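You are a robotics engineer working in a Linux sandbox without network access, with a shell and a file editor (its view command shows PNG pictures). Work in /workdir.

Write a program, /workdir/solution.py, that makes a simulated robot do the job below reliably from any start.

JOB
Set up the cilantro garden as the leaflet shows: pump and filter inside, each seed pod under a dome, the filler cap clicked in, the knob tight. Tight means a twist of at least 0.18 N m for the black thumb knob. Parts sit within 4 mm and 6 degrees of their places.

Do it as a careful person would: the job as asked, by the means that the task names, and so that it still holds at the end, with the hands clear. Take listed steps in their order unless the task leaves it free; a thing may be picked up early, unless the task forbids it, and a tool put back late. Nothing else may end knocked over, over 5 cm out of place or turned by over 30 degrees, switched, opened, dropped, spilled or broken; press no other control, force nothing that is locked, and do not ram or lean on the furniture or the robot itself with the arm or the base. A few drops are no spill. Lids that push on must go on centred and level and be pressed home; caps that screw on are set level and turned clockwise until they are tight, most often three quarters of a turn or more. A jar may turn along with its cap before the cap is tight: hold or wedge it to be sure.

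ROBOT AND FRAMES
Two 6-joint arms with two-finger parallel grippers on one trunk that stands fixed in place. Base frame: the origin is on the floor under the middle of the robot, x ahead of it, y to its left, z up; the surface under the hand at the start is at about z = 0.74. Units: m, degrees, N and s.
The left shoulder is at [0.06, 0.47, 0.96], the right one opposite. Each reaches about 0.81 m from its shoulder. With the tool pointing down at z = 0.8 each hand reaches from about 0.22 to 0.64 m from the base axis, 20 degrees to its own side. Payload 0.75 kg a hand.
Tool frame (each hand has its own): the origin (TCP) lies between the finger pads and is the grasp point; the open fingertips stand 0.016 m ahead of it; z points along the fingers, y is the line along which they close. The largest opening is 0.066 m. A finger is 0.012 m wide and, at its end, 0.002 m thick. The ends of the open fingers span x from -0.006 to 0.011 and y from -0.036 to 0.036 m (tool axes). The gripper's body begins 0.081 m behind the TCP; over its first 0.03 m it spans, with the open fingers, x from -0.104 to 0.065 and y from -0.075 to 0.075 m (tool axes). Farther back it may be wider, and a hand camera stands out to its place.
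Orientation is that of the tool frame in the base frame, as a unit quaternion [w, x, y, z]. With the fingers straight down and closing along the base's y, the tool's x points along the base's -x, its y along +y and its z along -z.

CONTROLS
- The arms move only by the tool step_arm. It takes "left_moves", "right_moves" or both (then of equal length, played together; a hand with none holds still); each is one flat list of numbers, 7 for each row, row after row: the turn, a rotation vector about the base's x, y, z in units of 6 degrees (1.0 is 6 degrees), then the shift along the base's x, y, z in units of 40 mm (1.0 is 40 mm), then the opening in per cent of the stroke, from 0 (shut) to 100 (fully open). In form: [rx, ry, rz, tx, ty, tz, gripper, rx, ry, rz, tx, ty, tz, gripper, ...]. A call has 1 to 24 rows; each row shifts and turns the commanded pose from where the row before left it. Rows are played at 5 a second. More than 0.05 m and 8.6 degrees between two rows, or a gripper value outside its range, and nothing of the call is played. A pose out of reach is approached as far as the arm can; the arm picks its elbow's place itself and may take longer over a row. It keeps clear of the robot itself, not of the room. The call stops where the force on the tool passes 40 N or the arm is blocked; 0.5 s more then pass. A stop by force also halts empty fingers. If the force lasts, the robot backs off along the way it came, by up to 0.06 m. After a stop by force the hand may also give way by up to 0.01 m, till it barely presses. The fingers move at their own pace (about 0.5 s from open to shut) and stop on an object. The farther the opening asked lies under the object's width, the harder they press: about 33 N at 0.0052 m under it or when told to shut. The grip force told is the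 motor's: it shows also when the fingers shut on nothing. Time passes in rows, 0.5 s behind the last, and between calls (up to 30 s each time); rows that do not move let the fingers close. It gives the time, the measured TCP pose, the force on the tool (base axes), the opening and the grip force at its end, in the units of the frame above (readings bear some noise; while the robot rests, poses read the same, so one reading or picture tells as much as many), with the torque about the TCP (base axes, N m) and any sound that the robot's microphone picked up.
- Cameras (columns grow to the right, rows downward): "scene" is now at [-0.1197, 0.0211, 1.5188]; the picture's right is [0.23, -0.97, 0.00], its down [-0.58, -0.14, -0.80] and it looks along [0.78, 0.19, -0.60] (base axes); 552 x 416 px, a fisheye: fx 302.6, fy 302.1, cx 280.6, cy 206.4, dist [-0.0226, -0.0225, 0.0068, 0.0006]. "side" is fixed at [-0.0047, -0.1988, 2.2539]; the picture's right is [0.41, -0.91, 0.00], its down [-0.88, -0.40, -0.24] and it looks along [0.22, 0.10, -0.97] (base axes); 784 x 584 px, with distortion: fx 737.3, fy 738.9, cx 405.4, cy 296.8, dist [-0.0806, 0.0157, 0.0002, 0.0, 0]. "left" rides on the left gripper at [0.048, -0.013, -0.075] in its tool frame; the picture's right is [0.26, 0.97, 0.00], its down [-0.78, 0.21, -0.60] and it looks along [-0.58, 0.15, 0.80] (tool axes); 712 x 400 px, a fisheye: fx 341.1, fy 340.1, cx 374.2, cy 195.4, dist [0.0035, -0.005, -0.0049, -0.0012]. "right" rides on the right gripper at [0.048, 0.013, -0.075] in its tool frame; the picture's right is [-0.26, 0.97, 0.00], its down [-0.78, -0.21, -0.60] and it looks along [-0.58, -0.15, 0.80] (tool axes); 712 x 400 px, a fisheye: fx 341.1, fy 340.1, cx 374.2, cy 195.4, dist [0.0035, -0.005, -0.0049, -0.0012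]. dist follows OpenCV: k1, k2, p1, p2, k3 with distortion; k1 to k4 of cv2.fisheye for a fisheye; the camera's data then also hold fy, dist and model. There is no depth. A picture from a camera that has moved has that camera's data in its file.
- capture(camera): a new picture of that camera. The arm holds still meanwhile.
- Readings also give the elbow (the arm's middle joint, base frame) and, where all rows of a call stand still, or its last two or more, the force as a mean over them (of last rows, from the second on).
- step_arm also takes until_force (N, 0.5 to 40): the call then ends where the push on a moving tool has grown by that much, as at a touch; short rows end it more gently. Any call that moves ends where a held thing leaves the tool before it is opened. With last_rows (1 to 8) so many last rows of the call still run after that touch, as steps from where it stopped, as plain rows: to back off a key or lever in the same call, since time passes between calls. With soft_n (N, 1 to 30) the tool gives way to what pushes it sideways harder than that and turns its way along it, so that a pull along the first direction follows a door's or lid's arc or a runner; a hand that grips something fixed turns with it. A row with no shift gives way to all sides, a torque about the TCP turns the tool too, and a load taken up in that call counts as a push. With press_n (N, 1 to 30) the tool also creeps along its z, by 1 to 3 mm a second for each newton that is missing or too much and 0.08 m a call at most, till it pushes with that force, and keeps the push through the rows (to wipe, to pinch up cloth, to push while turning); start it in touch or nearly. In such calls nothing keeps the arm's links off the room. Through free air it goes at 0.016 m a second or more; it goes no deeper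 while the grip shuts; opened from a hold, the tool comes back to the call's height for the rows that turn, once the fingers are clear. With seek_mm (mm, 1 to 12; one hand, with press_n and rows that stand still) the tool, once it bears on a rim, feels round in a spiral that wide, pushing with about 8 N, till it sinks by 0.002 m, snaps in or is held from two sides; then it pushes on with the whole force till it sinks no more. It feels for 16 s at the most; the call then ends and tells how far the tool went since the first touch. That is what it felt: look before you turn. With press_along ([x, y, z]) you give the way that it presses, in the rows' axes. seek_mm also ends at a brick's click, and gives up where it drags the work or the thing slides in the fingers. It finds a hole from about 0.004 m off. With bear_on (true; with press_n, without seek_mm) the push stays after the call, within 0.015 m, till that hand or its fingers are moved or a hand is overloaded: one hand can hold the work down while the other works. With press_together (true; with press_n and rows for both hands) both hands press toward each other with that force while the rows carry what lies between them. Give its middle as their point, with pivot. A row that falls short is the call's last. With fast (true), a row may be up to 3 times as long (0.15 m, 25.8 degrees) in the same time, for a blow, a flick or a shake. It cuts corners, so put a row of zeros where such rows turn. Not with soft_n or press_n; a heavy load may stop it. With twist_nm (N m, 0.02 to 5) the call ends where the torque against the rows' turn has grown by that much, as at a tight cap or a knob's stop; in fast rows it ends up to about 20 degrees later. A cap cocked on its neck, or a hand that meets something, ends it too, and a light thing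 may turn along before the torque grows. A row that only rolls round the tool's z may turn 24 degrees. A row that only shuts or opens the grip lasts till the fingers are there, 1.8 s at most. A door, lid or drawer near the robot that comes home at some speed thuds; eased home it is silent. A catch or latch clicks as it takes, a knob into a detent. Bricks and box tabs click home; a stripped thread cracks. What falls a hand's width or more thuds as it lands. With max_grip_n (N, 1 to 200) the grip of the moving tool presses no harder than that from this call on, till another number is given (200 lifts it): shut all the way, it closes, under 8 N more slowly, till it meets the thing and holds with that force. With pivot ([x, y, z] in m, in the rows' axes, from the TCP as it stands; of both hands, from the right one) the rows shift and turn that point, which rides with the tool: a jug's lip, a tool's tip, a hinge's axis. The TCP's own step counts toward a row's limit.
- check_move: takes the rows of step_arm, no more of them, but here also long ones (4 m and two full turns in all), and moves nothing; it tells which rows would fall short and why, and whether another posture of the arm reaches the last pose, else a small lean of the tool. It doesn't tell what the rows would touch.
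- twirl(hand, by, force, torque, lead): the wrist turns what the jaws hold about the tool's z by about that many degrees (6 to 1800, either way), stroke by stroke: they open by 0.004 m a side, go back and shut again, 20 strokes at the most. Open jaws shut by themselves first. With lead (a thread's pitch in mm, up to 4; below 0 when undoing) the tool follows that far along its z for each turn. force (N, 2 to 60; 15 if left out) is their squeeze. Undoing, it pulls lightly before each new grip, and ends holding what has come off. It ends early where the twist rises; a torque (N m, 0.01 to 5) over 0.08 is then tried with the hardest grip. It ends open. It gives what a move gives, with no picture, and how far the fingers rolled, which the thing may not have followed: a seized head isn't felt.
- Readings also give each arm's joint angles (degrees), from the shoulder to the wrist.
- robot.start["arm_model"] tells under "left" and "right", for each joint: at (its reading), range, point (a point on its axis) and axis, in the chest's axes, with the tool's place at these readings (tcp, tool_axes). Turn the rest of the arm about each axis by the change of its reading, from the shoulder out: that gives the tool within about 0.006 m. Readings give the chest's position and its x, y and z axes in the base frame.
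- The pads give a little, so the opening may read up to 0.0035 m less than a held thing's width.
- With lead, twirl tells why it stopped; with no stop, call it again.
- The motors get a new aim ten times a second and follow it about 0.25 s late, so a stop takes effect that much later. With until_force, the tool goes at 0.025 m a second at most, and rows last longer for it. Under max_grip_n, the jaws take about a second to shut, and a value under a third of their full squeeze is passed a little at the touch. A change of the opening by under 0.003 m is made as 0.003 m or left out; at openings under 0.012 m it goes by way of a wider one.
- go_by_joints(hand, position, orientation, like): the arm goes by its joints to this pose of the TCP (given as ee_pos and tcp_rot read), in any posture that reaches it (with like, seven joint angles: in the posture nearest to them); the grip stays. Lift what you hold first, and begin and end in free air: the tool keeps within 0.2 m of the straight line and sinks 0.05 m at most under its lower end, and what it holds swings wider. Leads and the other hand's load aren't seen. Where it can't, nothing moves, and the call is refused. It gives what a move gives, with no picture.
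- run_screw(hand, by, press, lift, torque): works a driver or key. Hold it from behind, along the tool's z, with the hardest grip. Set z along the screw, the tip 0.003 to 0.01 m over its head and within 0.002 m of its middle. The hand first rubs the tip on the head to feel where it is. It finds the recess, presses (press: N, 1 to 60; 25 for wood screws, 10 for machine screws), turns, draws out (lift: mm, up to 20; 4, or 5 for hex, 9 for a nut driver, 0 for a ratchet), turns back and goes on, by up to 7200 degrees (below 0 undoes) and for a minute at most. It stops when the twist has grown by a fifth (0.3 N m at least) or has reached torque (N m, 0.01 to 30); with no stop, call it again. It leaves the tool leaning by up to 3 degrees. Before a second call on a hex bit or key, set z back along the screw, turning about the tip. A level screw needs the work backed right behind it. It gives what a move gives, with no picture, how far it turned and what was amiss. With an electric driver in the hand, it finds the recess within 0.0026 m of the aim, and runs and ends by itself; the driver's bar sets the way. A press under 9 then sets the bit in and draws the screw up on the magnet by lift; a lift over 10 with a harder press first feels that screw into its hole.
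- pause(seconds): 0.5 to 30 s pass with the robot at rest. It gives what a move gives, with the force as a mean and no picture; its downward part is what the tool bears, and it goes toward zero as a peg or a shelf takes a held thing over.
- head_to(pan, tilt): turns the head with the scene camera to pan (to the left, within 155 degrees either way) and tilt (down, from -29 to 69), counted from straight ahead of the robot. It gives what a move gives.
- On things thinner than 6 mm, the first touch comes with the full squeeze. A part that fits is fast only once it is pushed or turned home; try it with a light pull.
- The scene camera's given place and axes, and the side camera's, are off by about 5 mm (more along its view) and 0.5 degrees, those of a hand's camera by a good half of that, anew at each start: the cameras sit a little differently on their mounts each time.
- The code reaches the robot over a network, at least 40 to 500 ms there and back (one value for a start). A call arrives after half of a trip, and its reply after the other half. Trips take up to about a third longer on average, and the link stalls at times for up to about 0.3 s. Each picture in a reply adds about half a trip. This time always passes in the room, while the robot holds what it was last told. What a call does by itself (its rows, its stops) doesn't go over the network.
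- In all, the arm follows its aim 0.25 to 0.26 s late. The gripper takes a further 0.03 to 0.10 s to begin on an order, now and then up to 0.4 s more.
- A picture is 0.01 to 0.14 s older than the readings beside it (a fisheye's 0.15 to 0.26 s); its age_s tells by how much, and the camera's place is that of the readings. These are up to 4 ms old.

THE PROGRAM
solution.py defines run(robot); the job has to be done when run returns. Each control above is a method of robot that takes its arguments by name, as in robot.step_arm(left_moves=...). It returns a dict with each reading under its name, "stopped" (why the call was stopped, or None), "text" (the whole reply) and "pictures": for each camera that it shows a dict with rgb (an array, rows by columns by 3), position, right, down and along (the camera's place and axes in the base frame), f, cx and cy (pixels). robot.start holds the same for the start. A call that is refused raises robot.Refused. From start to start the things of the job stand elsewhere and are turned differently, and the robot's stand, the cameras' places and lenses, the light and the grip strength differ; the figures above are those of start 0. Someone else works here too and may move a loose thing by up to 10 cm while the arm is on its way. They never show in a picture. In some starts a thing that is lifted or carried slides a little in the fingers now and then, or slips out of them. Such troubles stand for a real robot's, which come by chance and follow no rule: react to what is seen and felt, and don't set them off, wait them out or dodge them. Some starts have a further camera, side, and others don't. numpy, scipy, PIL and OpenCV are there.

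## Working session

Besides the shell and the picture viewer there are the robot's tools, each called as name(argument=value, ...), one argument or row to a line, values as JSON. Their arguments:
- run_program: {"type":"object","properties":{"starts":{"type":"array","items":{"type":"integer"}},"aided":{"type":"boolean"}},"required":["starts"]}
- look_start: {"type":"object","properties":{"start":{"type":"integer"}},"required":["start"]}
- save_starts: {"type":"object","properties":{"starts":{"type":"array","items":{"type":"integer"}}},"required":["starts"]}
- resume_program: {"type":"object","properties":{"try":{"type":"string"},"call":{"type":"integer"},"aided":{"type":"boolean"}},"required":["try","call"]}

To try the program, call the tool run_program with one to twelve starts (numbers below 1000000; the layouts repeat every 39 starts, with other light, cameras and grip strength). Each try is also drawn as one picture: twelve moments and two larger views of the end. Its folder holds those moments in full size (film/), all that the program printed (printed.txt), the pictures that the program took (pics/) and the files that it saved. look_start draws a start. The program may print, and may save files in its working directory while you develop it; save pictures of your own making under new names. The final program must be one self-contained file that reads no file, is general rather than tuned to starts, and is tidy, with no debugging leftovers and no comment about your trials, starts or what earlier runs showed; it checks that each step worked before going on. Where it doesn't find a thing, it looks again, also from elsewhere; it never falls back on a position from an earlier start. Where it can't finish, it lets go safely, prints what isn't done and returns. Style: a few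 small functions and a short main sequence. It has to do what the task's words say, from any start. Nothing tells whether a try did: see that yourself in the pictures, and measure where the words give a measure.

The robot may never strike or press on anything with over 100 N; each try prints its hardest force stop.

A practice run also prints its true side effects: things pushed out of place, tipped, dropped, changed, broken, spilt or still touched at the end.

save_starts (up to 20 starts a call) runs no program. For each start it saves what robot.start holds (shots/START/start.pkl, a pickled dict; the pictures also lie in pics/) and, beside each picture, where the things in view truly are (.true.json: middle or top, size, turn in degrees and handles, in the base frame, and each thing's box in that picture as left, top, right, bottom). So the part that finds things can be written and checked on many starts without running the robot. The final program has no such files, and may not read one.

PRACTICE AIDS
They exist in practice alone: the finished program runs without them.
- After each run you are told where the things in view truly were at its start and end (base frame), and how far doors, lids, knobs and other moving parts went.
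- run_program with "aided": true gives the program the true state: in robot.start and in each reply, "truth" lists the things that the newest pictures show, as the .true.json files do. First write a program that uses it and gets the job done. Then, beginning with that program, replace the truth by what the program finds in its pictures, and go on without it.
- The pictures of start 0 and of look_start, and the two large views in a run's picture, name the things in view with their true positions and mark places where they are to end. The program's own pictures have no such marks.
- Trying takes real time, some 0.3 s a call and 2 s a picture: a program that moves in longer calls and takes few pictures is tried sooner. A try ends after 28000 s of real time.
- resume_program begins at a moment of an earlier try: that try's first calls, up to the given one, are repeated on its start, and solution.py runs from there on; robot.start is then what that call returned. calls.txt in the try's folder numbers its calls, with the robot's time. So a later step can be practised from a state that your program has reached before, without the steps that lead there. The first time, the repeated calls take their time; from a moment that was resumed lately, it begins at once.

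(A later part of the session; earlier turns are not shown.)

run_program(
  starts=[39,40,41,42,43,44,45,46,86,87,49,50],
  aided=true,
)

```text
start 39: the program ran to its end; ended at 1439 s after 846 calls; force stops 2, the hardest at 40 N; side effects: none; picture: runs/031_start39/film.png
truly, at the start (base frame, m): garden tank middle [0.57, 0.008, 0.78], turned 179.0 degrees; water pump middle [0.346, 0.507, 0.762], turned 147.0 degrees; blue filter middle [0.366, 0.145, 0.759], turned -172.0 degrees; green deck middle [0.276, 0.041, 0.755], turned -87.0 degrees; net basket middle [0.563, -0.118, 0.762], turned -110.0 degrees; cilantro seed pod middle [0.37, -0.42, 0.764], turned 2.0 degrees; clear dome middle [0.415, -0.107, 0.759], turned 64.0 degrees; net basket middle [0.603, -0.268, 0.762], turned -125.0 degrees; cilantro seed pod middle [0.584, -0.423, 0.764], turned -41.0 degrees; clear dome middle [0.408, -0.254, 0.759], turned -40.0 degrees; net basket middle [0.479, -0.395, 0.762], turned -3.0 degrees; cilantro seed pod middle [0.473, -0.329, 0.764], turned -31.0 degrees; clear dome middle [0.26, -0.254, 0.759], turned 86.0 degrees; net basket middle [0.524, -0.191, 0.762], turned -57.0 degrees; cilantro seed pod middle [0.486, -0.127, 0.764], turned -118.0 degrees; clear dome middle [0.324, -0.158, 0.759], turned -176.0 degrees
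truly, at the end (base frame, m): garden tank middle [0.308, 0.031, 0.78], turned -92.0 degrees; water pump middle [0.294, 0.044, 0.774], turned 87.0 degrees; blue filter middle [0.292, 0.008, 0.771], turned 88.0 degrees; green deck middle [0.308, 0.032, 0.821], turned -92.0 degrees; net basket middle [0.319, 0.092, 0.802], turned -80.0 degrees; cilantro seed pod middle [0.311, -0.086, 0.808], turned 50.0 degrees; clear dome middle [0.319, 0.092, 0.833], turned 17.0 degrees; net basket middle [0.313, -0.029, 0.802], turned -97.0 degrees; cilantro seed pod middle [0.32, 0.147, 0.808], turned 46.0 degrees; clear dome middle [0.311, -0.085, 0.833], turned -12.0 degrees; net basket middle [0.311, -0.086, 0.802], turned 43.0 degrees; cilantro seed pod middle [0.313, -0.029, 0.808], turned 2.0 degrees; clear dome middle [0.32, 0.146, 0.833], turned 38.0 degrees; net basket middle [0.32, 0.147, 0.802], turned -3.0 degrees; cilantro seed pod middle [0.319, 0.091, 0.808], turned -86.0 degrees; clear dome middle [0.313, -0.03, 0.833], turned -169.0 degrees

start 40: the program ran to its end; ended at 883 s after 462 calls; force stops 0; side effects: none; picture: runs/031_start40/film.png
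truly, at the start (base frame, m): garden tank middle [0.572, 0.009, 0.78], turned 8.0 degrees; water pump middle [0.338, 0.187, 0.762], turned -63.0 degrees; blue filter middle [0.327, 0.27, 0.759], turned -154.0 degrees; green deck middle [0.338, -0.02, 0.755], turned -87.0 degrees; net basket middle [0.575, -0.141, 0.762], turned -5.0 degrees; cilantro seed pod middle [0.462, -0.289, 0.764], turned -46.0 degrees; clear dome middle [0.407, -0.23, 0.759], turned -90.0 degrees; net basket middle [0.269, -0.444, 0.762], turned -46.0 degrees; cilantro seed pod middle [0.683, -0.162, 0.764], turned -15.0 degrees; clear dome middle [0.443, -0.151, 0.759], turned 90.0 degrees; net basket middle [0.436, -0.36, 0.762], turned -165.0 degrees; cilantro seed pod middle [0.524, -0.297, 0.764], turned 82.0 degrees; clear dome middle [0.444, -0.458, 0.759], turned -84.0 degrees; net basket middle [0.56, -0.484, 0.762], turned 73.0 degrees; cilantro seed pod middle [0.501, -0.115, 0.764], turned 168.0 degrees; clear dome middle [0.272, -0.239, 0.759], turned -150.0 degrees
truly, at the end (base frame, m): garden tank middle [0.304, 0.019, 0.78], turned 88.0 degrees; water pump middle [0.318, 0.007, 0.774], turned -92.0 degrees; blue filter middle [0.32, 0.042, 0.771], turned 88.0 degrees; green deck middle [0.304, 0.019, 0.821], turned 88.0 degrees; net basket middle [0.293, -0.041, 0.802], turned 25.0 degrees; cilantro seed pod middle [0.29, -0.098, 0.808], turned -18.0 degrees; clear dome middle [0.407, -0.23, 0.759], turned -90.0 degrees; net basket middle [0.298, 0.078, 0.802], turned -124.0 degrees; cilantro seed pod middle [0.683, -0.162, 0.764], turned -15.0 degrees; clear dome middle [0.443, -0.151, 0.759], turned 90.0 degrees; net basket middle [0.3, 0.135, 0.802], turned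 -31.0 degrees; cilantro seed pod middle [0.3, 0.135, 0.808], turned 174.0 degrees; clear dome middle [0.444, -0.458, 0.759], turned -84.0 degrees; net basket middle [0.29, -0.097, 0.802], turned 130.0 degrees; cilantro seed pod middle [0.298, 0.078, 0.808], turned -179.0 degrees; clear dome middle [0.272, -0.239, 0.759], turned -150.0 degrees

start 41: the program ran to its end; ended at 1263 s after 757 calls; force stops 0; side effects: none; picture: runs/031_start41/film.png
truly, at the start (base frame, m): garden tank middle [0.59, 0.084, 0.78], turned 97.0 degrees; water pump middle [0.406, 0.168, 0.762], turned 151.0 degrees; blue filter middle [0.294, 0.364, 0.759], turned 95.0 degrees; green deck middle [0.301, 0.114, 0.755], turned -88.0 degrees; net basket middle [0.483, -0.367, 0.762], turned -166.0 degrees; cilantro seed pod middle [0.534, -0.442, 0.764], turned -130.0 degrees; clear dome middle [0.627, -0.169, 0.759], turned 68.0 degrees; net basket middle [0.556, -0.364, 0.762], turned 65.0 degrees; cilantro seed pod middle [0.658, -0.245, 0.764], turned 80.0 degrees; clear dome middle [0.524, -0.238, 0.759], turned 145.0 degrees; net basket middle [0.331, -0.108, 0.762], turned -127.0 degrees; cilantro seed pod middle [0.248, -0.126, 0.764], turned -78.0 degrees; clear dome middle [0.337, -0.334, 0.759], turned 48.0 degrees; net basket middle [0.447, -0.135, 0.762], turned 56.0 degrees; cilantro seed pod middle [0.552, -0.164, 0.764], turned 17.0 degrees; clear dome middle [0.408, 0.039, 0.759], turned -8.0 degrees
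truly, at the end (base frame, m): garden tank middle [0.312, 0.039, 0.78], turned 91.0 degrees; water pump middle [0.327, 0.027, 0.774], turned -89.0 degrees; blue filter middle [0.326, 0.063, 0.771], turned 91.0 degrees; green deck middle [0.311, 0.039, 0.821], turned 91.0 degrees; net basket middle [0.305, -0.077, 0.802], turned -116.0 degrees; cilantro seed pod middle [0.305, -0.078, 0.808], turned -82.0 degrees; clear dome middle [0.304, -0.021, 0.833], turned 115.0 degrees; net basket middle [0.302, 0.098, 0.802], turned 167.0 degrees; cilantro seed pod middle [0.304, -0.021, 0.808], turned 116.0 degrees; clear dome middle [0.3, 0.155, 0.833], turned 146.0 degrees; net basket middle [0.304, -0.021, 0.802], turned -124.0 degrees; cilantro seed pod middle [0.3, 0.155, 0.808], turned 138.0 degrees; clear dome middle [0.303, 0.098, 0.833], turned -5.0 degrees; net basket middle [0.3, 0.155, 0.802], turned 51.0 degrees; cilantro seed pod middle [0.303, 0.098, 0.808], turned 49.0 degrees; clear dome middle [0.304, -0.077, 0.833], turned 68.0 degrees

start 42: the program ran to its end; ended at 1468 s after 697 calls; force stops 0; side effects: none; picture: runs/031_start42/film.png
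truly, at the start (base frame, m): garden tank middle [0.621, -0.083, 0.78], turned -171.0 degrees; water pump middle [0.446, 0.06, 0.762], turned -176.0 degrees; blue filter middle [0.357, 0.156, 0.759], turned -42.0 degrees; green deck middle [0.354, -0.133, 0.755], turned -95.0 degrees; net basket middle [0.533, -0.218, 0.762], turned 45.0 degrees; cilantro seed pod middle [0.47, -0.241, 0.764], turned 148.0 degrees; clear dome middle [0.6, -0.378, 0.759], turned 48.0 degrees; net basket middle [0.331, -0.366, 0.762], turned 161.0 degrees; cilantro seed pod middle [0.251, -0.327, 0.764], turned -14.0 degrees; clear dome middle [0.491, -0.348, 0.759], turned 8.0 degrees; net basket middle [0.591, -0.289, 0.762], turned 159.0 degrees; cilantro seed pod middle [0.5, -0.45, 0.764], turned 62.0 degrees; clear dome middle [0.416, -0.407, 0.759], turned -91.0 degrees; net basket middle [0.5, -0.519, 0.762], turned 45.0 degrees; cilantro seed pod middle [0.578, -0.641, 0.764], turned -131.0 degrees; clear dome middle [0.411, -0.519, 0.759], turned -45.0 degrees
truly, at the end (base frame, m): garden tank middle [0.324, 0.019, 0.78], turned 87.0 degrees; water pump middle [0.338, 0.007, 0.774], turned -93.0 degrees; blue filter middle [0.339, 0.043, 0.771], turned -93.0 degrees; green deck middle [0.323, 0.02, 0.821], turned 87.0 degrees; net basket middle [0.317, 0.08, 0.802], turned 75.0 degrees; cilantro seed pod middle [0.308, -0.096, 0.808], turned 176.0 degrees; clear dome middle [0.311, -0.04, 0.833], turned 103.0 degrees; net basket middle [0.32, 0.135, 0.802], turned 72.0 degrees; cilantro seed pod middle [0.312, -0.04, 0.808], turned -88.0 degrees; clear dome middle [0.308, -0.096, 0.833], turned 43.0 degrees; net basket middle [0.312, -0.04, 0.802], turned -161.0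 degrees; cilantro seed pod middle [0.321, 0.136, 0.808], turned -164.0 degrees; clear dome middle [0.316, 0.08, 0.833], turned -108.0 degrees; net basket middle [0.308, -0.096, 0.802], turned 102.0 degrees; cilantro seed pod middle [0.317, 0.08, 0.808], turned -41.0 degrees; clear dome middle [0.32, 0.136, 0.833], turned 119.0 degrees

start 43: the program ran to its end; ended at 1549 s after 839 calls; force stops 1, the hardest at 40 N; side effects: none; picture: runs/031_start43/film.png
truly, at the start (base frame, m): garden tank middle [0.468, 0.085, 0.78], turned -95.0 degrees; water pump middle [0.357, 0.365, 0.762], turned 67.0 degrees; blue filter middle [0.339, 0.506, 0.759], turned 59.0 degrees; green deck middle [0.307, 0.08, 0.755], turned -90.0 degrees; net basket middle [0.621, 0.056, 0.762], turned 148.0 degrees; cilantro seed pod middle [0.595, -0.183, 0.764], turned -114.0 degrees; clear dome middle [0.259, -0.268, 0.759], turned -160.0 degrees; net basket middle [0.441, -0.228, 0.762], turned 47.0 degrees; cilantro seed pod middle [0.37, -0.109, 0.764], turned -126.0 degrees; clear dome middle [0.464, -0.444, 0.759], turned -49.0 degrees; net basket middle [0.393, -0.304, 0.762], turned 156.0 degrees; cilantro seed pod middle [0.62, -0.381, 0.764], turned 158.0 degrees; clear dome middle [0.595, -0.087, 0.759], turned -42.0 degrees; net basket middle [0.472, -0.152, 0.762], turned -63.0 degrees; cilantro seed pod middle [0.451, -0.353, 0.764], turned 6.0 degrees; clear dome middle [0.284, -0.156, 0.759], turned -20.0 degrees
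truly, at the end (base frame, m): garden tank middle [0.318, 0.031, 0.78], turned -90.0 degrees; water pump middle [0.303, 0.043, 0.774], turned 90.0 degrees; blue filter middle [0.303, 0.007, 0.771], turned -90.0 degrees; green deck middle [0.319, 0.031, 0.821], turned -90.0 degrees; net basket middle [0.327, 0.091, 0.802], turned 92.0 degrees; cilantro seed pod middle [0.327, 0.091, 0.808], turned -90.0 degrees; clear dome middle [0.325, -0.028, 0.833], turned -102.0 degrees; net basket middle [0.327, -0.086, 0.802], turned 74.0 degrees; cilantro seed pod middle [0.327, 0.147, 0.808], turned 147.0 degrees; clear dome middle [0.327, -0.087, 0.833], turned -14.0 degrees; net basket middle [0.326, -0.028, 0.802], turned -165.0 degrees; cilantro seed pod middle [0.537, 0.052, 0.752], turned 130.0 degrees; clear dome middle [0.327, 0.09, 0.833], turned -11.0 degrees; net basket middle [0.327, 0.147, 0.802], turned -62.0 degrees; cilantro seed pod middle [0.328, -0.087, 0.808], turned 46.0 degrees; clear dome middle [0.327, 0.148, 0.833], turned -50.0 degrees

start 44: the program ran to its end; ended at 1156 s after 725 calls; force stops 0; side effects: none; picture: runs/031_start44/film.png
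truly, at the start (base frame, m): garden tank middle [0.584, 0.098, 0.78], turned -142.0 degrees; water pump middle [0.64, 0.347, 0.762], turned 179.0 degrees; blue filter middle [0.369, 0.315, 0.759], turned 12.0 degrees; green deck middle [0.33, 0.055, 0.755], turned -83.0 degrees; net basket middle [0.379, -0.206, 0.762], turned -128.0 degrees; cilantro seed pod middle [0.431, -0.108, 0.764], turned -177.0 degrees; clear dome middle [0.586, -0.207, 0.759], turned -127.0 degrees; net basket middle [0.327, -0.37, 0.762], turned -59.0 degrees; cilantro seed pod middle [0.362, -0.131, 0.764], turned -37.0 degrees; clear dome middle [0.242, -0.28, 0.759], turned -17.0 degrees; net basket middle [0.426, -0.28, 0.762], turned -145.0 degrees; cilantro seed pod middle [0.594, -0.079, 0.764], turned -92.0 degrees; clear dome middle [0.598, -0.364, 0.759], turned 139.0 degrees; net basket middle [0.505, -0.268, 0.762], turned -20.0 degrees; cilantro seed pod middle [0.503, -0.172, 0.764], turned 136.0 degrees; clear dome middle [0.267, -0.146, 0.759], turned 158.0 degrees
truly, at the end (base frame, m): garden tank middle [0.309, 0.024, 0.78], turned -96.0 degrees; water pump middle [0.295, 0.038, 0.774], turned 84.0 degrees; green deck middle [0.309, 0.024, 0.821], turned -96.0 degrees; net basket middle [0.304, -0.093, 0.802], turned -109.0 degrees; cilantro seed pod middle [0.329, 0.137, 0.808], turned 179.0 degrees; clear dome middle [0.323, 0.082, 0.833], turned -86.0 degrees; net basket middle [0.329, 0.138, 0.802], turned -153.0 degrees; cilantro seed pod middle [0.303, -0.093, 0.808], turned -29.0 degrees; clear dome middle [0.309, -0.038, 0.833], turned 21.0 degrees; net basket middle [0.323, 0.081, 0.802], turned 9.0 degrees; cilantro seed pod middle [0.323, 0.081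, 0.808], turned -76.0 degrees; clear dome middle [0.329, 0.139, 0.833], turned -121.0 degrees; net basket middle [0.31, -0.037, 0.802], turned 17.0 degrees; cilantro seed pod middle [0.31, -0.038, 0.808], turned 162.0 degrees; clear dome middle [0.304, -0.094, 0.833], turned 149.0 degrees; level stick middle [0.284, 0.115, 0.802], turned -23.0 degrees

start 45: the program ran to its end; ended at 1291 s after 725 calls; force stops 0; side effects: none; picture: runs/031_start45/film.png
truly, at the start (base frame, m): garden tank middle [0.613, 0.088, 0.78], turned 87.0 degrees; water pump middle [0.321, 0.383, 0.762], turned 113.0 degrees; blue filter middle [0.493, 0.187, 0.759], turned -118.0 degrees; green deck middle [0.344, 0.164, 0.755], turned -91.0 degrees; net basket middle [0.586, -0.18, 0.762], turned -86.0 degrees; cilantro seed pod middle [0.294, -0.358, 0.764], turned 51.0 degrees; clear dome middle [0.387, -0.038, 0.759], turned 17.0 degrees; net basket middle [0.62, -0.12, 0.762], turned -176.0 degrees; cilantro seed pod middle [0.345, -0.297, 0.764], turned 44.0 degrees; clear dome middle [0.459, -0.223, 0.759], turned 138.0 degrees; net basket middle [0.477, -0.464, 0.762], turned -174.0 degrees; cilantro seed pod middle [0.548, -0.266, 0.764], turned 85.0 degrees; clear dome middle [0.658, -0.2, 0.759], turned -174.0 degrees; net basket middle [0.541, -0.384, 0.762], turned -30.0 degrees; cilantro seed pod middle [0.36, -0.195, 0.764], turned -148.0 degrees; clear dome middle [0.386, -0.12, 0.759], turned -70.0 degrees
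truly, at the end (base frame, m): garden tank middle [0.297, 0.026, 0.78], turned 95.0 degrees; water pump middle [0.312, 0.015, 0.774], turned -85.0 degrees; blue filter middle [0.309, 0.051, 0.771], turned -85.0 degrees; green deck middle [0.296, 0.026, 0.821], turned 95.0 degrees; net basket middle [0.283, 0.085, 0.802], turned -39.0 degrees; cilantro seed pod middle [0.283, 0.084, 0.808], turned -81.0 degrees; clear dome middle [0.283, 0.085, 0.833], turned 46.0 degrees; net basket middle [0.293, -0.034, 0.802], turned -170.0 degrees; cilantro seed pod middle [0.298, -0.091, 0.808], turned 80.0 degrees; clear dome middle [0.277, 0.14, 0.833], turned 124.0 degrees; net basket middle [0.278, 0.14, 0.802], turned -39.0 degrees; cilantro seed pod middle [0.294, -0.034, 0.808], turned 135.0 degrees; clear dome middle [0.293, -0.033, 0.833], turned -108.0 degrees; net basket middle [0.298, -0.091, 0.802], turned 30.0 degrees; cilantro seed pod middle [0.278, 0.14, 0.808], turned 165.0 degrees; clear dome middle [0.297, -0.091, 0.833], turned -51.0 degrees

start 46: the program ran to its end; ended at 1481 s after 845 calls; force stops 1, the hardest at 44 N; side effects: none; picture: runs/031_start46/film.png
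truly, at the start (base frame, m): garden tank middle [0.451, -0.106, 0.78], turned -93.0 degrees; water pump middle [0.268, 0.146, 0.762], turned -20.0 degrees; blue filter middle [0.254, 0.286, 0.759], turned -171.0 degrees; green deck middle [0.276, -0.125, 0.755], turned -94.0 degrees; net basket middle [0.379, -0.302, 0.762], turned -98.0 degrees; cilantro seed pod middle [0.488, -0.422, 0.764], turned 23.0 degrees; clear dome middle [0.636, -0.195, 0.759], turned -125.0 degrees; net basket middle [0.37, -0.514, 0.762], turned -108.0 degrees; cilantro seed pod middle [0.32, -0.36, 0.764], turned -157.0 degrees; clear dome middle [0.24, -0.444, 0.759], turned 107.0 degrees; net basket middle [0.598, -0.3, 0.762], turned -19.0 degrees; cilantro seed pod middle [0.621, -0.448, 0.764], turned -164.0 degrees; clear dome middle [0.559, -0.452, 0.759], turned -105.0 degrees; net basket middle [0.514, -0.627, 0.762], turned 97.0 degrees; cilantro seed pod middle [0.582, -0.557, 0.764], turned -34.0 degrees; clear dome middle [0.388, -0.39, 0.759], turned -57.0 degrees
truly, at the end (base frame, m): garden tank middle [0.308, 0.049, 0.78], turned -92.0 degrees; water pump middle [0.294, 0.062, 0.774], turned -92.0 degrees; blue filter middle [0.292, 0.026, 0.771], turned -93.0 degrees; green deck middle [0.307, 0.049, 0.821], turned -92.0 degrees; net basket middle [0.311, -0.068, 0.802], turned -77.0 degrees; cilantro seed pod middle [0.31, -0.067, 0.808], turned 77.0 degrees; clear dome middle [0.318, 0.109, 0.833], turned -82.0 degrees; net basket middle [0.32, 0.165, 0.802], turned 161.0 degrees; cilantro seed pod middle [0.32, 0.166, 0.808], turned 106.0 degrees; clear dome middle [0.311, -0.013, 0.833], turned 21.0 degrees; net basket middle [0.312, -0.012, 0.802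], turned 43.0 degrees; cilantro seed pod middle [0.311, -0.012, 0.808], turned -111.0 degrees; clear dome middle [0.311, -0.067, 0.833], turned -55.0 degrees; net basket middle [0.319, 0.108, 0.802], turned -107.0 degrees; cilantro seed pod middle [0.319, 0.108, 0.808], turned -81.0 degrees; clear dome middle [0.319, 0.165, 0.833], turned -65.0 degrees

start 86: the program ran to its end; ended at 1410 s after 749 calls; force stops 0; side effects: none; picture: runs/031_start86/film.png
truly, at the start (base frame, m): garden tank middle [0.45, 0.036, 0.78], turned -92.0 degrees; water pump middle [0.324, 0.259, 0.762], turned -94.0 degrees; blue filter middle [0.524, 0.471, 0.759], turned -43.0 degrees; green deck middle [0.3, 0.023, 0.755], turned -88.0 degrees; net basket middle [0.554, -0.217, 0.762], turned 62.0 degrees; cilantro seed pod middle [0.624, 0.131, 0.764], turned 65.0 degrees; clear dome middle [0.455, -0.228, 0.759], turned -26.0 degrees; net basket middle [0.581, 0.024, 0.762], turned -76.0 degrees; cilantro seed pod middle [0.511, -0.346, 0.764], turned -161.0 degrees; clear dome middle [0.356, -0.252, 0.759], turned -73.0 degrees; net basket middle [0.575, -0.321, 0.762], turned 167.0 degrees; cilantro seed pod middle [0.551, -0.396, 0.764], turned -12.0 degrees; clear dome middle [0.63, -0.135, 0.759], turned 38.0 degrees; net basket middle [0.538, -0.452, 0.762], turned 15.0 degrees; cilantro seed pod middle [0.345, -0.329, 0.764], turned -112.0 degrees; clear dome middle [0.277, -0.304, 0.759], turned 145.0 degrees
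truly, at the end (base frame, m): garden tank middle [0.36, 0.077, 0.78], turned -55.0 degrees; water pump middle [0.341, 0.079, 0.774], turned -55.0 degrees; blue filter middle [0.361, 0.049, 0.771], turned 125.0 degrees; green deck middle [0.36, 0.077, 0.821], turned -55.0 degrees; net basket middle [0.4, 0.033, 0.802], turned 123.0 degrees; cilantro seed pod middle [0.331, 0.133, 0.808], turned 79.0 degrees; clear dome middle [0.432, -0.013, 0.833], turned 21.0 degrees; net basket middle [0.332, 0.132, 0.802], turned -161.0 degrees; cilantro seed pod middle [0.431, -0.013, 0.808], turned -92.0 degrees; clear dome middle [0.298, 0.177, 0.833], turned -85.0 degrees; net basket middle [0.299, 0.177, 0.802], turned -79.0 degrees; cilantro seed pod middle [0.401, 0.034, 0.808], turned 57.0 degrees; clear dome middle [0.351, 0.111, 0.842], turned -113.0 degrees; net basket middle [0.432, -0.013, 0.802], turned 92.0 degrees; cilantro seed pod middle [0.299, 0.177, 0.808], turned 153.0 degrees; clear dome middle [0.399, 0.033, 0.833], turned -97.0 degrees

start 87: the program ran to its end; ended at 1478 s after 848 calls; force stops 0; side effects: none; picture: runs/031_start87/film.png
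truly, at the start (base frame, m): garden tank middle [0.427, 0.03, 0.78], turned -90.0 degrees; water pump middle [0.633, 0.193, 0.762], turned -51.0 degrees; blue filter middle [0.228, 0.486, 0.759], turned 164.0 degrees; green deck middle [0.249, 0.027, 0.755], turned -95.0 degrees; net basket middle [0.454, -0.238, 0.762], turned -133.0 degrees; cilantro seed pod middle [0.388, -0.378, 0.764], turned -36.0 degrees; clear dome middle [0.569, -0.04, 0.759], turned -158.0 degrees; net basket middle [0.545, -0.423, 0.762], turned -66.0 degrees; cilantro seed pod middle [0.472, -0.161, 0.764], turned -2.0 degrees; clear dome middle [0.265, -0.349, 0.759], turned 147.0 degrees; net basket middle [0.49, -0.345, 0.762], turned -137.0 degrees; cilantro seed pod middle [0.55, -0.131, 0.764], turned 22.0 degrees; clear dome middle [0.373, -0.231, 0.759], turned -66.0 degrees; net basket middle [0.39, -0.505, 0.762], turned 77.0 degrees; cilantro seed pod middle [0.412, -0.154, 0.764], turned -168.0 degrees; clear dome middle [0.291, -0.223, 0.759], turned -68.0 degrees
truly, at the end (base frame, m): garden tank middle [0.332, 0.028, 0.78], turned -96.0 degrees; water pump middle [0.319, 0.042, 0.774], turned -96.0 degrees; blue filter middle [0.315, 0.006, 0.771], turned -96.0 degrees; green deck middle [0.332, 0.029, 0.821], turned -96.0 degrees; net basket middle [0.334, -0.032, 0.802], turned -112.0 degrees; cilantro seed pod middle [0.328, -0.087, 0.808], turned 2.0 degrees; clear dome middle [0.347, 0.087, 0.833], turned -152.0 degrees; net basket middle [0.352, 0.143, 0.802], turned 39.0 degrees; cilantro seed pod middle [0.353, 0.142, 0.808], turned -3.0 degrees; clear dome middle [0.334, -0.032, 0.833], turned -118.0 degrees; net basket middle [0.328, -0.087, 0.802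], turned -96.0 degrees; cilantro seed pod middle [0.348, 0.087, 0.808], turned 43.0 degrees; clear dome middle [0.329, -0.087, 0.833], turned -66.0 degrees; net basket middle [0.348, 0.087, 0.802], turned -52.0 degrees; cilantro seed pod middle [0.334, -0.032, 0.808], turned -161.0 degrees; clear dome middle [0.352, 0.143, 0.833], turned -135.0 degrees

start 49: the program ran to its end; ended at 1172 s after 680 calls; force stops 0; side effects: none; picture: runs/031_start49/film.png
truly, at the start (base frame, m): garden tank middle [0.535, 0.086, 0.78], turned -8.0 degrees; water pump middle [0.588, 0.311, 0.762], turned -64.0 degrees; blue filter middle [0.394, 0.536, 0.759], turned 116.0 degrees; green deck middle [0.288, 0.034, 0.755], turned -89.0 degrees; net basket middle [0.596, -0.187, 0.762], turned 116.0 degrees; cilantro seed pod middle [0.522, -0.114, 0.764], turned -66.0 degrees; clear dome middle [0.334, -0.161, 0.759], turned -115.0 degrees; net basket middle [0.256, -0.176, 0.762], turned -175.0 degrees; cilantro seed pod middle [0.517, -0.046, 0.764], turned -128.0 degrees; clear dome middle [0.633, -0.085, 0.759], turned -96.0 degrees; net basket middle [0.604, -0.361, 0.762], turned -123.0 degrees; cilantro seed pod middle [0.53, -0.199, 0.764], turned -121.0 degrees; clear dome middle [0.278, -0.434, 0.759], turned -176.0 degrees; net basket middle [0.416, -0.105, 0.762], turned -170.0 degrees; cilantro seed pod middle [0.571, -0.448, 0.764], turned 153.0 degrees; clear dome middle [0.381, -0.297, 0.759], turned -112.0 degrees
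truly, at the end (base frame, m): garden tank middle [0.314, 0.029, 0.78], turned 88.0 degrees; water pump middle [0.328, 0.017, 0.774], turned -93.0 degrees; blue filter middle [0.329, 0.053, 0.771], turned 88.0 degrees; green deck middle [0.314, 0.029, 0.821], turned 88.0 degrees; net basket middle [0.303, -0.031, 0.802], turned 140.0 degrees; cilantro seed pod middle [0.309, 0.088, 0.808], turned -35.0 degrees; clear dome middle [0.299, -0.087, 0.833], turned -95.0 degrees; net basket middle [0.311, 0.145, 0.802], turned 144.0 degrees; cilantro seed pod middle [0.302, -0.03, 0.808], turned -103.0 degrees; clear dome middle [0.302, -0.03, 0.833], turned -42.0 degrees; net basket middle [0.309, 0.088, 0.802], turned -46.0 degrees; cilantro seed pod middle [0.301, -0.088, 0.808], turned -92.0 degrees; clear dome middle [0.31, 0.087, 0.833], turned -4.0 degrees; net basket middle [0.3, -0.087, 0.802], turned -159.0 degrees; cilantro seed pod middle [0.311, 0.145, 0.808], turned 180.0 degrees; clear dome middle [0.312, 0.146, 0.833], turned -132.0 degrees

start 50: the program ran to its end; ended at 507 s after 254 calls; force stops 0; side effects: herb deck is still touched; picture: runs/031_start50/film.png
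truly, at the start (base frame, m): garden tank middle [0.497, 0.039, 0.78], turned 3.0 degrees; water pump middle [0.269, 0.422, 0.762], turned -92.0 degrees; blue filter middle [0.2, 0.24, 0.759], turned 45.0 degrees; green deck middle [0.234, 0.0, 0.755], turned -86.0 degrees; net basket middle [0.458, -0.147, 0.762], turned 47.0 degrees; cilantro seed pod middle [0.264, -0.457, 0.764], turned 5.0 degrees; clear dome middle [0.533, -0.28, 0.759], turned 79.0 degrees; net basket middle [0.295, -0.237, 0.762], turned 160.0 degrees; cilantro seed pod middle [0.395, -0.215, 0.764], turned 180.0 degrees; clear dome middle [0.408, -0.402, 0.759], turned 79.0 degrees; net basket middle [0.542, -0.492, 0.762], turned -1.0 degrees; cilantro seed pod middle [0.457, -0.475, 0.764], turned 5.0 degrees; clear dome middle [0.359, -0.128, 0.759], turned -163.0 degrees; net basket middle [0.508, -0.425, 0.762], turned -87.0 degrees; cilantro seed pod middle [0.532, -0.357, 0.764], turned -125.0 degrees; clear dome middle [0.22, -0.312, 0.759], turned -93.0 degrees
truly, at the end (base frame, m): garden tank middle [0.312, 0.03, 0.78], turned 89.0 degrees; water pump middle [0.326, 0.018, 0.774], turned 89.0 degrees; blue filter middle [0.2, 0.24, 0.759], turned 45.0 degrees; green deck middle [0.114, 0.001, 0.848], turned -90.0 degrees; net basket middle [0.458, -0.147, 0.762], turned 47.0 degrees; cilantro seed pod middle [0.264, -0.457, 0.764], turned 5.0 degrees; clear dome middle [0.533, -0.28, 0.759], turned 79.0 degrees; net basket middle [0.295, -0.237, 0.762], turned 160.0 degrees; cilantro seed pod middle [0.395, -0.215, 0.764], turned 180.0 degrees; clear dome middle [0.408, -0.402, 0.759], turned 79.0 degrees; net basket middle [0.542, -0.492, 0.762], turned -1.0 degrees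; cilantro seed pod middle [0.457, -0.475, 0.764], turned 5.0 degrees; clear dome middle [0.385, -0.304, 0.759], turned -177.0 degrees; net basket middle [0.508, -0.425, 0.762], turned -87.0 degrees; cilantro seed pod middle [0.532, -0.357, 0.764], turned -125.0 degrees; clear dome middle [0.22, -0.312, 0.759], turned -93.0 degrees
```

```bash
cd /workdir/runs; for d in 031_*; do echo "== $d"; grep -nE "Trouble|Stopped|Not done|set up|Traceback|Error|not clear|^END| fine | press |stopped|heard|found|REFUSED" $d/log.txt | grep -v "torque grew" | cut -c1-150; done
```

```text
== 031_start39
1:  48    63 found   basket <508 -186 740 y0 l0> 0.24
103:Trouble: the basket is not where it was
105: 297   501 found   basket <585 -188 740 y0 l0> 0.60
218:Trouble: the dome did not go in
270:   call 606 step_arm ['heard: snap'] {'heard': 'snap'}
306:   call 673 step_arm ['stopped in row 7 (left hand): the force on the tool passed its limit at 40 N (the readings are from after the stop); the co
307: 673  1105 in      lamp to home (4.8 6.9 31.9 | -3.4 5.1 0.3) to aim (4.8 6.9 23.6 | -3.4 5.1 0.3) gap 43.3 F [ 2.  -4.   3.4] stopped in row 7 (l
319:   call 691 step_arm ['stopped in row 7 (left hand): the force on the tool passed its limit at 40 N (the readings are from after the stop); the co
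320: 691  1125 in      lamp to home (4.2 5.2 32.2 | -3.5 5.4 -0.2) to aim (4.2 5.2 23.9 | -3.5 5.4 -0.2) gap 43.3 F [ 1.1 -2.5  2.9] stopped in row 7 
321:Trouble: the lamp did not go in
371: 839  1425 fine    -133 <354 30 967 y-102 l179> gap 27.4 tz 0.08 [ 2.  -2.7  2.5]
373:The garden is set up.
374:END call 846 clock 1435 real time 3379 cpu 147
== 031_start40
1:  48    70 found   gauge <369 435 740 y-0 l0> 0.23
157:Trouble: there is no way to move the pod
159: 405   729 found   pod <689 -158 740 y-0 l0> 0.48
163:Trouble: there is no way to move the pod
165: 416   756 found   pod <689 -158 740 y-0 l0> 0.47
169:Trouble: there is no way to move the pod
171: 427   786 found   pod <688 -158 740 y0 l0> 0.49
175:Trouble: there is no way to move the pod
177: 438   815 found   pod <689 -158 740 y-0 l0> 0.48
181:Trouble: there is no way to move the pod
183: 449   844 found   pod <688 -159 740 y-0 l0> 0.47
187:Trouble: there is no way to move the pod
189: 460   872 found   pod <688 -158 740 y-0 l0> 0.47
193:Trouble: there is no way to move the pod
194:Stopped: there is no way to move the pod
195:Not done: pod, dome, dome, dome, dome, gauge, cap, post, lamp, knob, tightening the knob
196:END call 462 clock 883 real time 2121 cpu 150
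== 031_start41
1:  48    60 found   deck <312 164 740 y-88 l0> 0.24
2:  48    60 found   basket <247 711 740 y0 l0> 0.11
255:   call 595 step_arm ['heard: snap'] {'heard': 'snap'}
312: 750  1251 fine    -135 <267 34 966 y-109 l178> gap 27.3 tz 0.15 [ 0.5 -1.   2. ]
314:The garden is set up.
315:END call 757 clock 1260 real time 3130 cpu 119
== 031_start42
1:  48    81 found   basket <541 -206 740 y0 l0> 0.24
149:   call 393 step_arm ['heard: thud', 'stopped in row 13 (right hand): the held thing left the tool; the commanded pose is now the measured one'] {
150:Trouble: the pod slipped out of the fingers
152: 404   814 found   pod <493 -246 750 y-119 l86> 0.48
221:Trouble: the dome did not go in
270:   call 623 step_arm ['heard: snap'] {'heard': 'snap'}
277:Trouble: there is no way to move the post
279: 640  1295 found   post <415 318 747 y4 l90> 0.69
283:Trouble: there is no way to move the post
285: 651  1327 found   post <416 318 747 y4 l90> 0.71
289:Trouble: there is no way to move the post
291: 662  1361 found   post <415 318 747 y4 l90> 0.70
295:Trouble: there is no way to move the post
297: 673  1393 found   post <416 319 747 y4 l90> 0.70
301:Trouble: there is no way to move the post
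303: 684  1424 found   post <415 318 747 y4 l90> 0.71
307:Trouble: there is no way to move the post
309: 695  1456 found   post <415 319 747 y4 l90> 0.69
313:Trouble: there is no way to move the post
314:Stopped: there is no way to move the post
315:Not done: post, lamp, knob, tightening the knob
316:END call 697 clock 1467 real time 3090 cpu 196
== 031_start43
1:  48    71 found   gauge <595 162 740 y0 l0> 0.18
2:  48    71 found   filter <342 500 740 y-143 l0> 0.22
3:  48    71 found   basket <629 47 740 y-0 l0> 0.25
4:  48    71 found   pump <358 359 740 y78 l0> 0.20
47:Trouble: the filter is not where it was
49: 172   315 found   filter <335 509 740 y60 l0> 0.71
231:Trouble: the dome did not go in
256:Trouble: the dome did not go in
259:   call 575 step_arm ['stopped in row 1 (right hand): the force on the tool passed its limit at 40 N (the readings are from after the stop); the c
307:   call 666 step_arm ['heard: snap'] {'heard': 'snap'}
371: 832  1533 fine    -138 <359 34 969 y-95 l178> gap 28.1 tz -0.04 [ 1.7 -4.6  4.8]
373:The garden is set up.
374:END call 839 clock 1542 real time 3657 cpu 139
== 031_start44
1:  48    59 found   gauge <312 278 740 y-0 l0> 0.25
237:   call 530 step_arm ['heard: snap'] {'heard': 'snap'}
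309: 718  1144 fine    -122 <360 22 973 y-115 l178> gap 28.8 tz 0.34 [ 2.1 -0.6  7. ]
311:The garden is set up.
312:END call 725 clock 1153 real time 3033 cpu 111
== 031_start45
1:  48    64 found   dome <669 -188 740 y-0 l0> 0.25
245:   call 548 step_arm ['heard: snap'] {'heard': 'snap'}
301: 704  1244 fine    -123 <251 26 965 y-126 l179> gap 27.4 tz 0.20 [-1.2  1.2  6.3]
302:   call 705 step_arm ['stopped in row 12 (left hand): the held thing left the tool; the commanded pose is now the measured one'] {}
304: 711  1261 fine    -123 <248 28 968 y-127 l178> gap 28.3 tz 0.26 [ 4.1 -2.7  3.8]
305:   call 712 step_arm ['stopped in row 17 (left hand): the held thing left the tool; the commanded pose is now the measured one'] {}
307:   call 718 step_arm ['stopped in row 16 (left hand): the held thing left the tool; the commanded pose is now the measured one'] {}
308: 718  1278 fine    -125 <259 38 969 y-123 l176> gap 0.0 tz 0.01 [ 1.1 -0.5  0.7]
310:The garden is set up.
311:END call 725 clock 1287 real time 3210 cpu 111
== 031_start46
1:  48    63 found   gauge <338 187 740 y0 l0> 0.22
2:  48    63 found   basket <217 83 740 y-0 l0> 0.12
146:Trouble: the fingers missed the pod
150: 379   601 found   pod <585 -624 750 y40 l86> 0.27
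166:Trouble: there is no way to move the pod
171: 414   670 found   pod <616 -659 750 y-139 l86> 0.26
177:Trouble: the pod is not where it was
182: 428   702 found   pod <586 -624 750 y38 l86> 0.28
186:Trouble: there is no way to move the pod
192: 439   729 found   pod <587 -623 750 y38 l86> 0.29
196:Trouble: there is no way to move the pod
202: 450   756 found   pod <586 -624 750 y37 l86> 0.32
206:Trouble: there is no way to move the pod
212: 461   783 found   pod <586 -624 750 y37 l86> 0.31
219:Trouble: the pod is not where it was
224: 475   818 found   pod <586 -623 750 y36 l86> 0.34
321:   call 689 step_arm ['heard: snap', 'stopped in row 12 (right hand): the force on the tool passed its limit at 44 N (the readings are from after 
322: 689  1190 press   True [0.2 0.4 4.6 | 0.9 -0.2 0.1]
358:Trouble: the lamp is not seen in its place
364:Trouble: the lamp is not where it was
370:Trouble: the lamp is not where it was
376:Trouble: the lamp is not where it was
382:Trouble: the lamp is not where it was
388:Trouble: the lamp is not where it was
394:Trouble: the lamp is not where it was
395:Stopped: the lamp is not where it was
396:Not done: knob, tightening the knob
397:END call 845 clock 1481 real time 3085 cpu 247
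== 031_start49
1:  48    63 found   basket <602 -193 740 y-0 l0> 0.25
2:  48    63 found   dome <333 -169 740 y0 l0> 0.23
90:Trouble: the basket is not where it was
92: 259   451 found   basket <554 -313 740 y0 l0> 0.62
235:   call 528 step_arm ['heard: snap'] {'heard': 'snap'}
291: 673  1157 fine    -134 <273 34 967 y-110 l178> gap 29.0 tz -0.05 [ 0.4 -2.  -0.3]
293:The garden is set up.
294:END call 680 clock 1166 real time 2879 cpu 115
== 031_start50
1:  48    64 found   filter <317 274 740 y122 l0> 0.13
2:  48    64 found   dome <843 -158 740 y-0 l0> 0.12
57:Trouble: there is no way to move the filter
59: 197   358 found   filter <201 240 740 y48 l0> 0.55
63:Trouble: there is no way to move the filter
65: 208   384 found   filter <201 240 740 y48 l0> 0.65
69:Trouble: there is no way to move the filter
71: 219   411 found   filter <201 239 740 y49 l0> 0.63
75:Trouble: there is no way to move the filter
77: 230   441 found   filter <201 240 740 y47 l0> 0.66
81:Trouble: there is no way to move the filter
83: 241   468 found   filter <201 240 740 y48 l0> 0.65
87:Trouble: there is no way to move the filter
89: 252   494 found   filter <201 240 740 y49 l0> 0.53
93:Trouble: there is no way to move the filter
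94:Stopped: there is no way to move the filter
95:Not done: filter, deck, basket, basket, basket, basket, pod, pod, pod, pod, dome, dome, dome, dome, gauge, cap, post, lamp, knob, tightening the kn
96:END call 254 clock 506 real time 1617 cpu 137
== 031_start86
1:  48    70 found   gauge <272 224 740 y-0 l0> 0.18
2:  48    70 found   basket <591 -320 740 y-0 l0> 0.23
11:Trouble: the deck is not where it was
13:  64   132 found   deck <248 -24 740 y-89 l0> 0.71
193:   call 421 step_arm ['stopped in row 5 (right hand): the held thing left the tool; the commanded pose is now the measured one'] {}
194:Trouble: the dome slipped out of the fingers
196: 432   788 found   dome <562 -163 740 y-0 l0> 0.32
235:   call 504 step_arm ['heard: snap'] {'heard': 'snap'}
289:Trouble: the lamp did not go in
291:   call 611 step_arm ['stopped in row 7 (left hand): the arm was blocked; the commanded pose is now the measured one'] {}
292:Trouble: the left arm was stopped on its way: stopped in row 7 (left hand): the arm was blocked; the commanded pose is now the measured one
337: 742  1395 fine    -136 <397 101 967 y-94 l178> gap 28.6 tz 0.12 [-1.4  0.7  1.4]
339:The garden is set up.
340:END call 749 clock 1406 real time 3334 cpu 131
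== 031_start87
1:  48    63 found   basket <449 -233 740 y0 l0> 0.23
2:  48    63 found   pod <419 -153 740 y0 l0> 0.25
3:  48    63 found   pod <474 -158 740 y0 l0> 0.25
4:  48    63 found   tank <437 31 740 y-89 l0> 0.21
5:  48    63 found   tank <437 31 740 y-89 l0> 0.22
172:Trouble: the dome did not go in
262:   call 553 step_arm ['heard: snap'] {'heard': 'snap'}
310:Trouble: the lamp is not where it was
331:   call 716 step_arm ['heard: thud, thud'] {'heard': 'thud, thud'}
347:Not done: tightening the knob
348:END call 848 clock 1474 real time 2997 cpu 122
```

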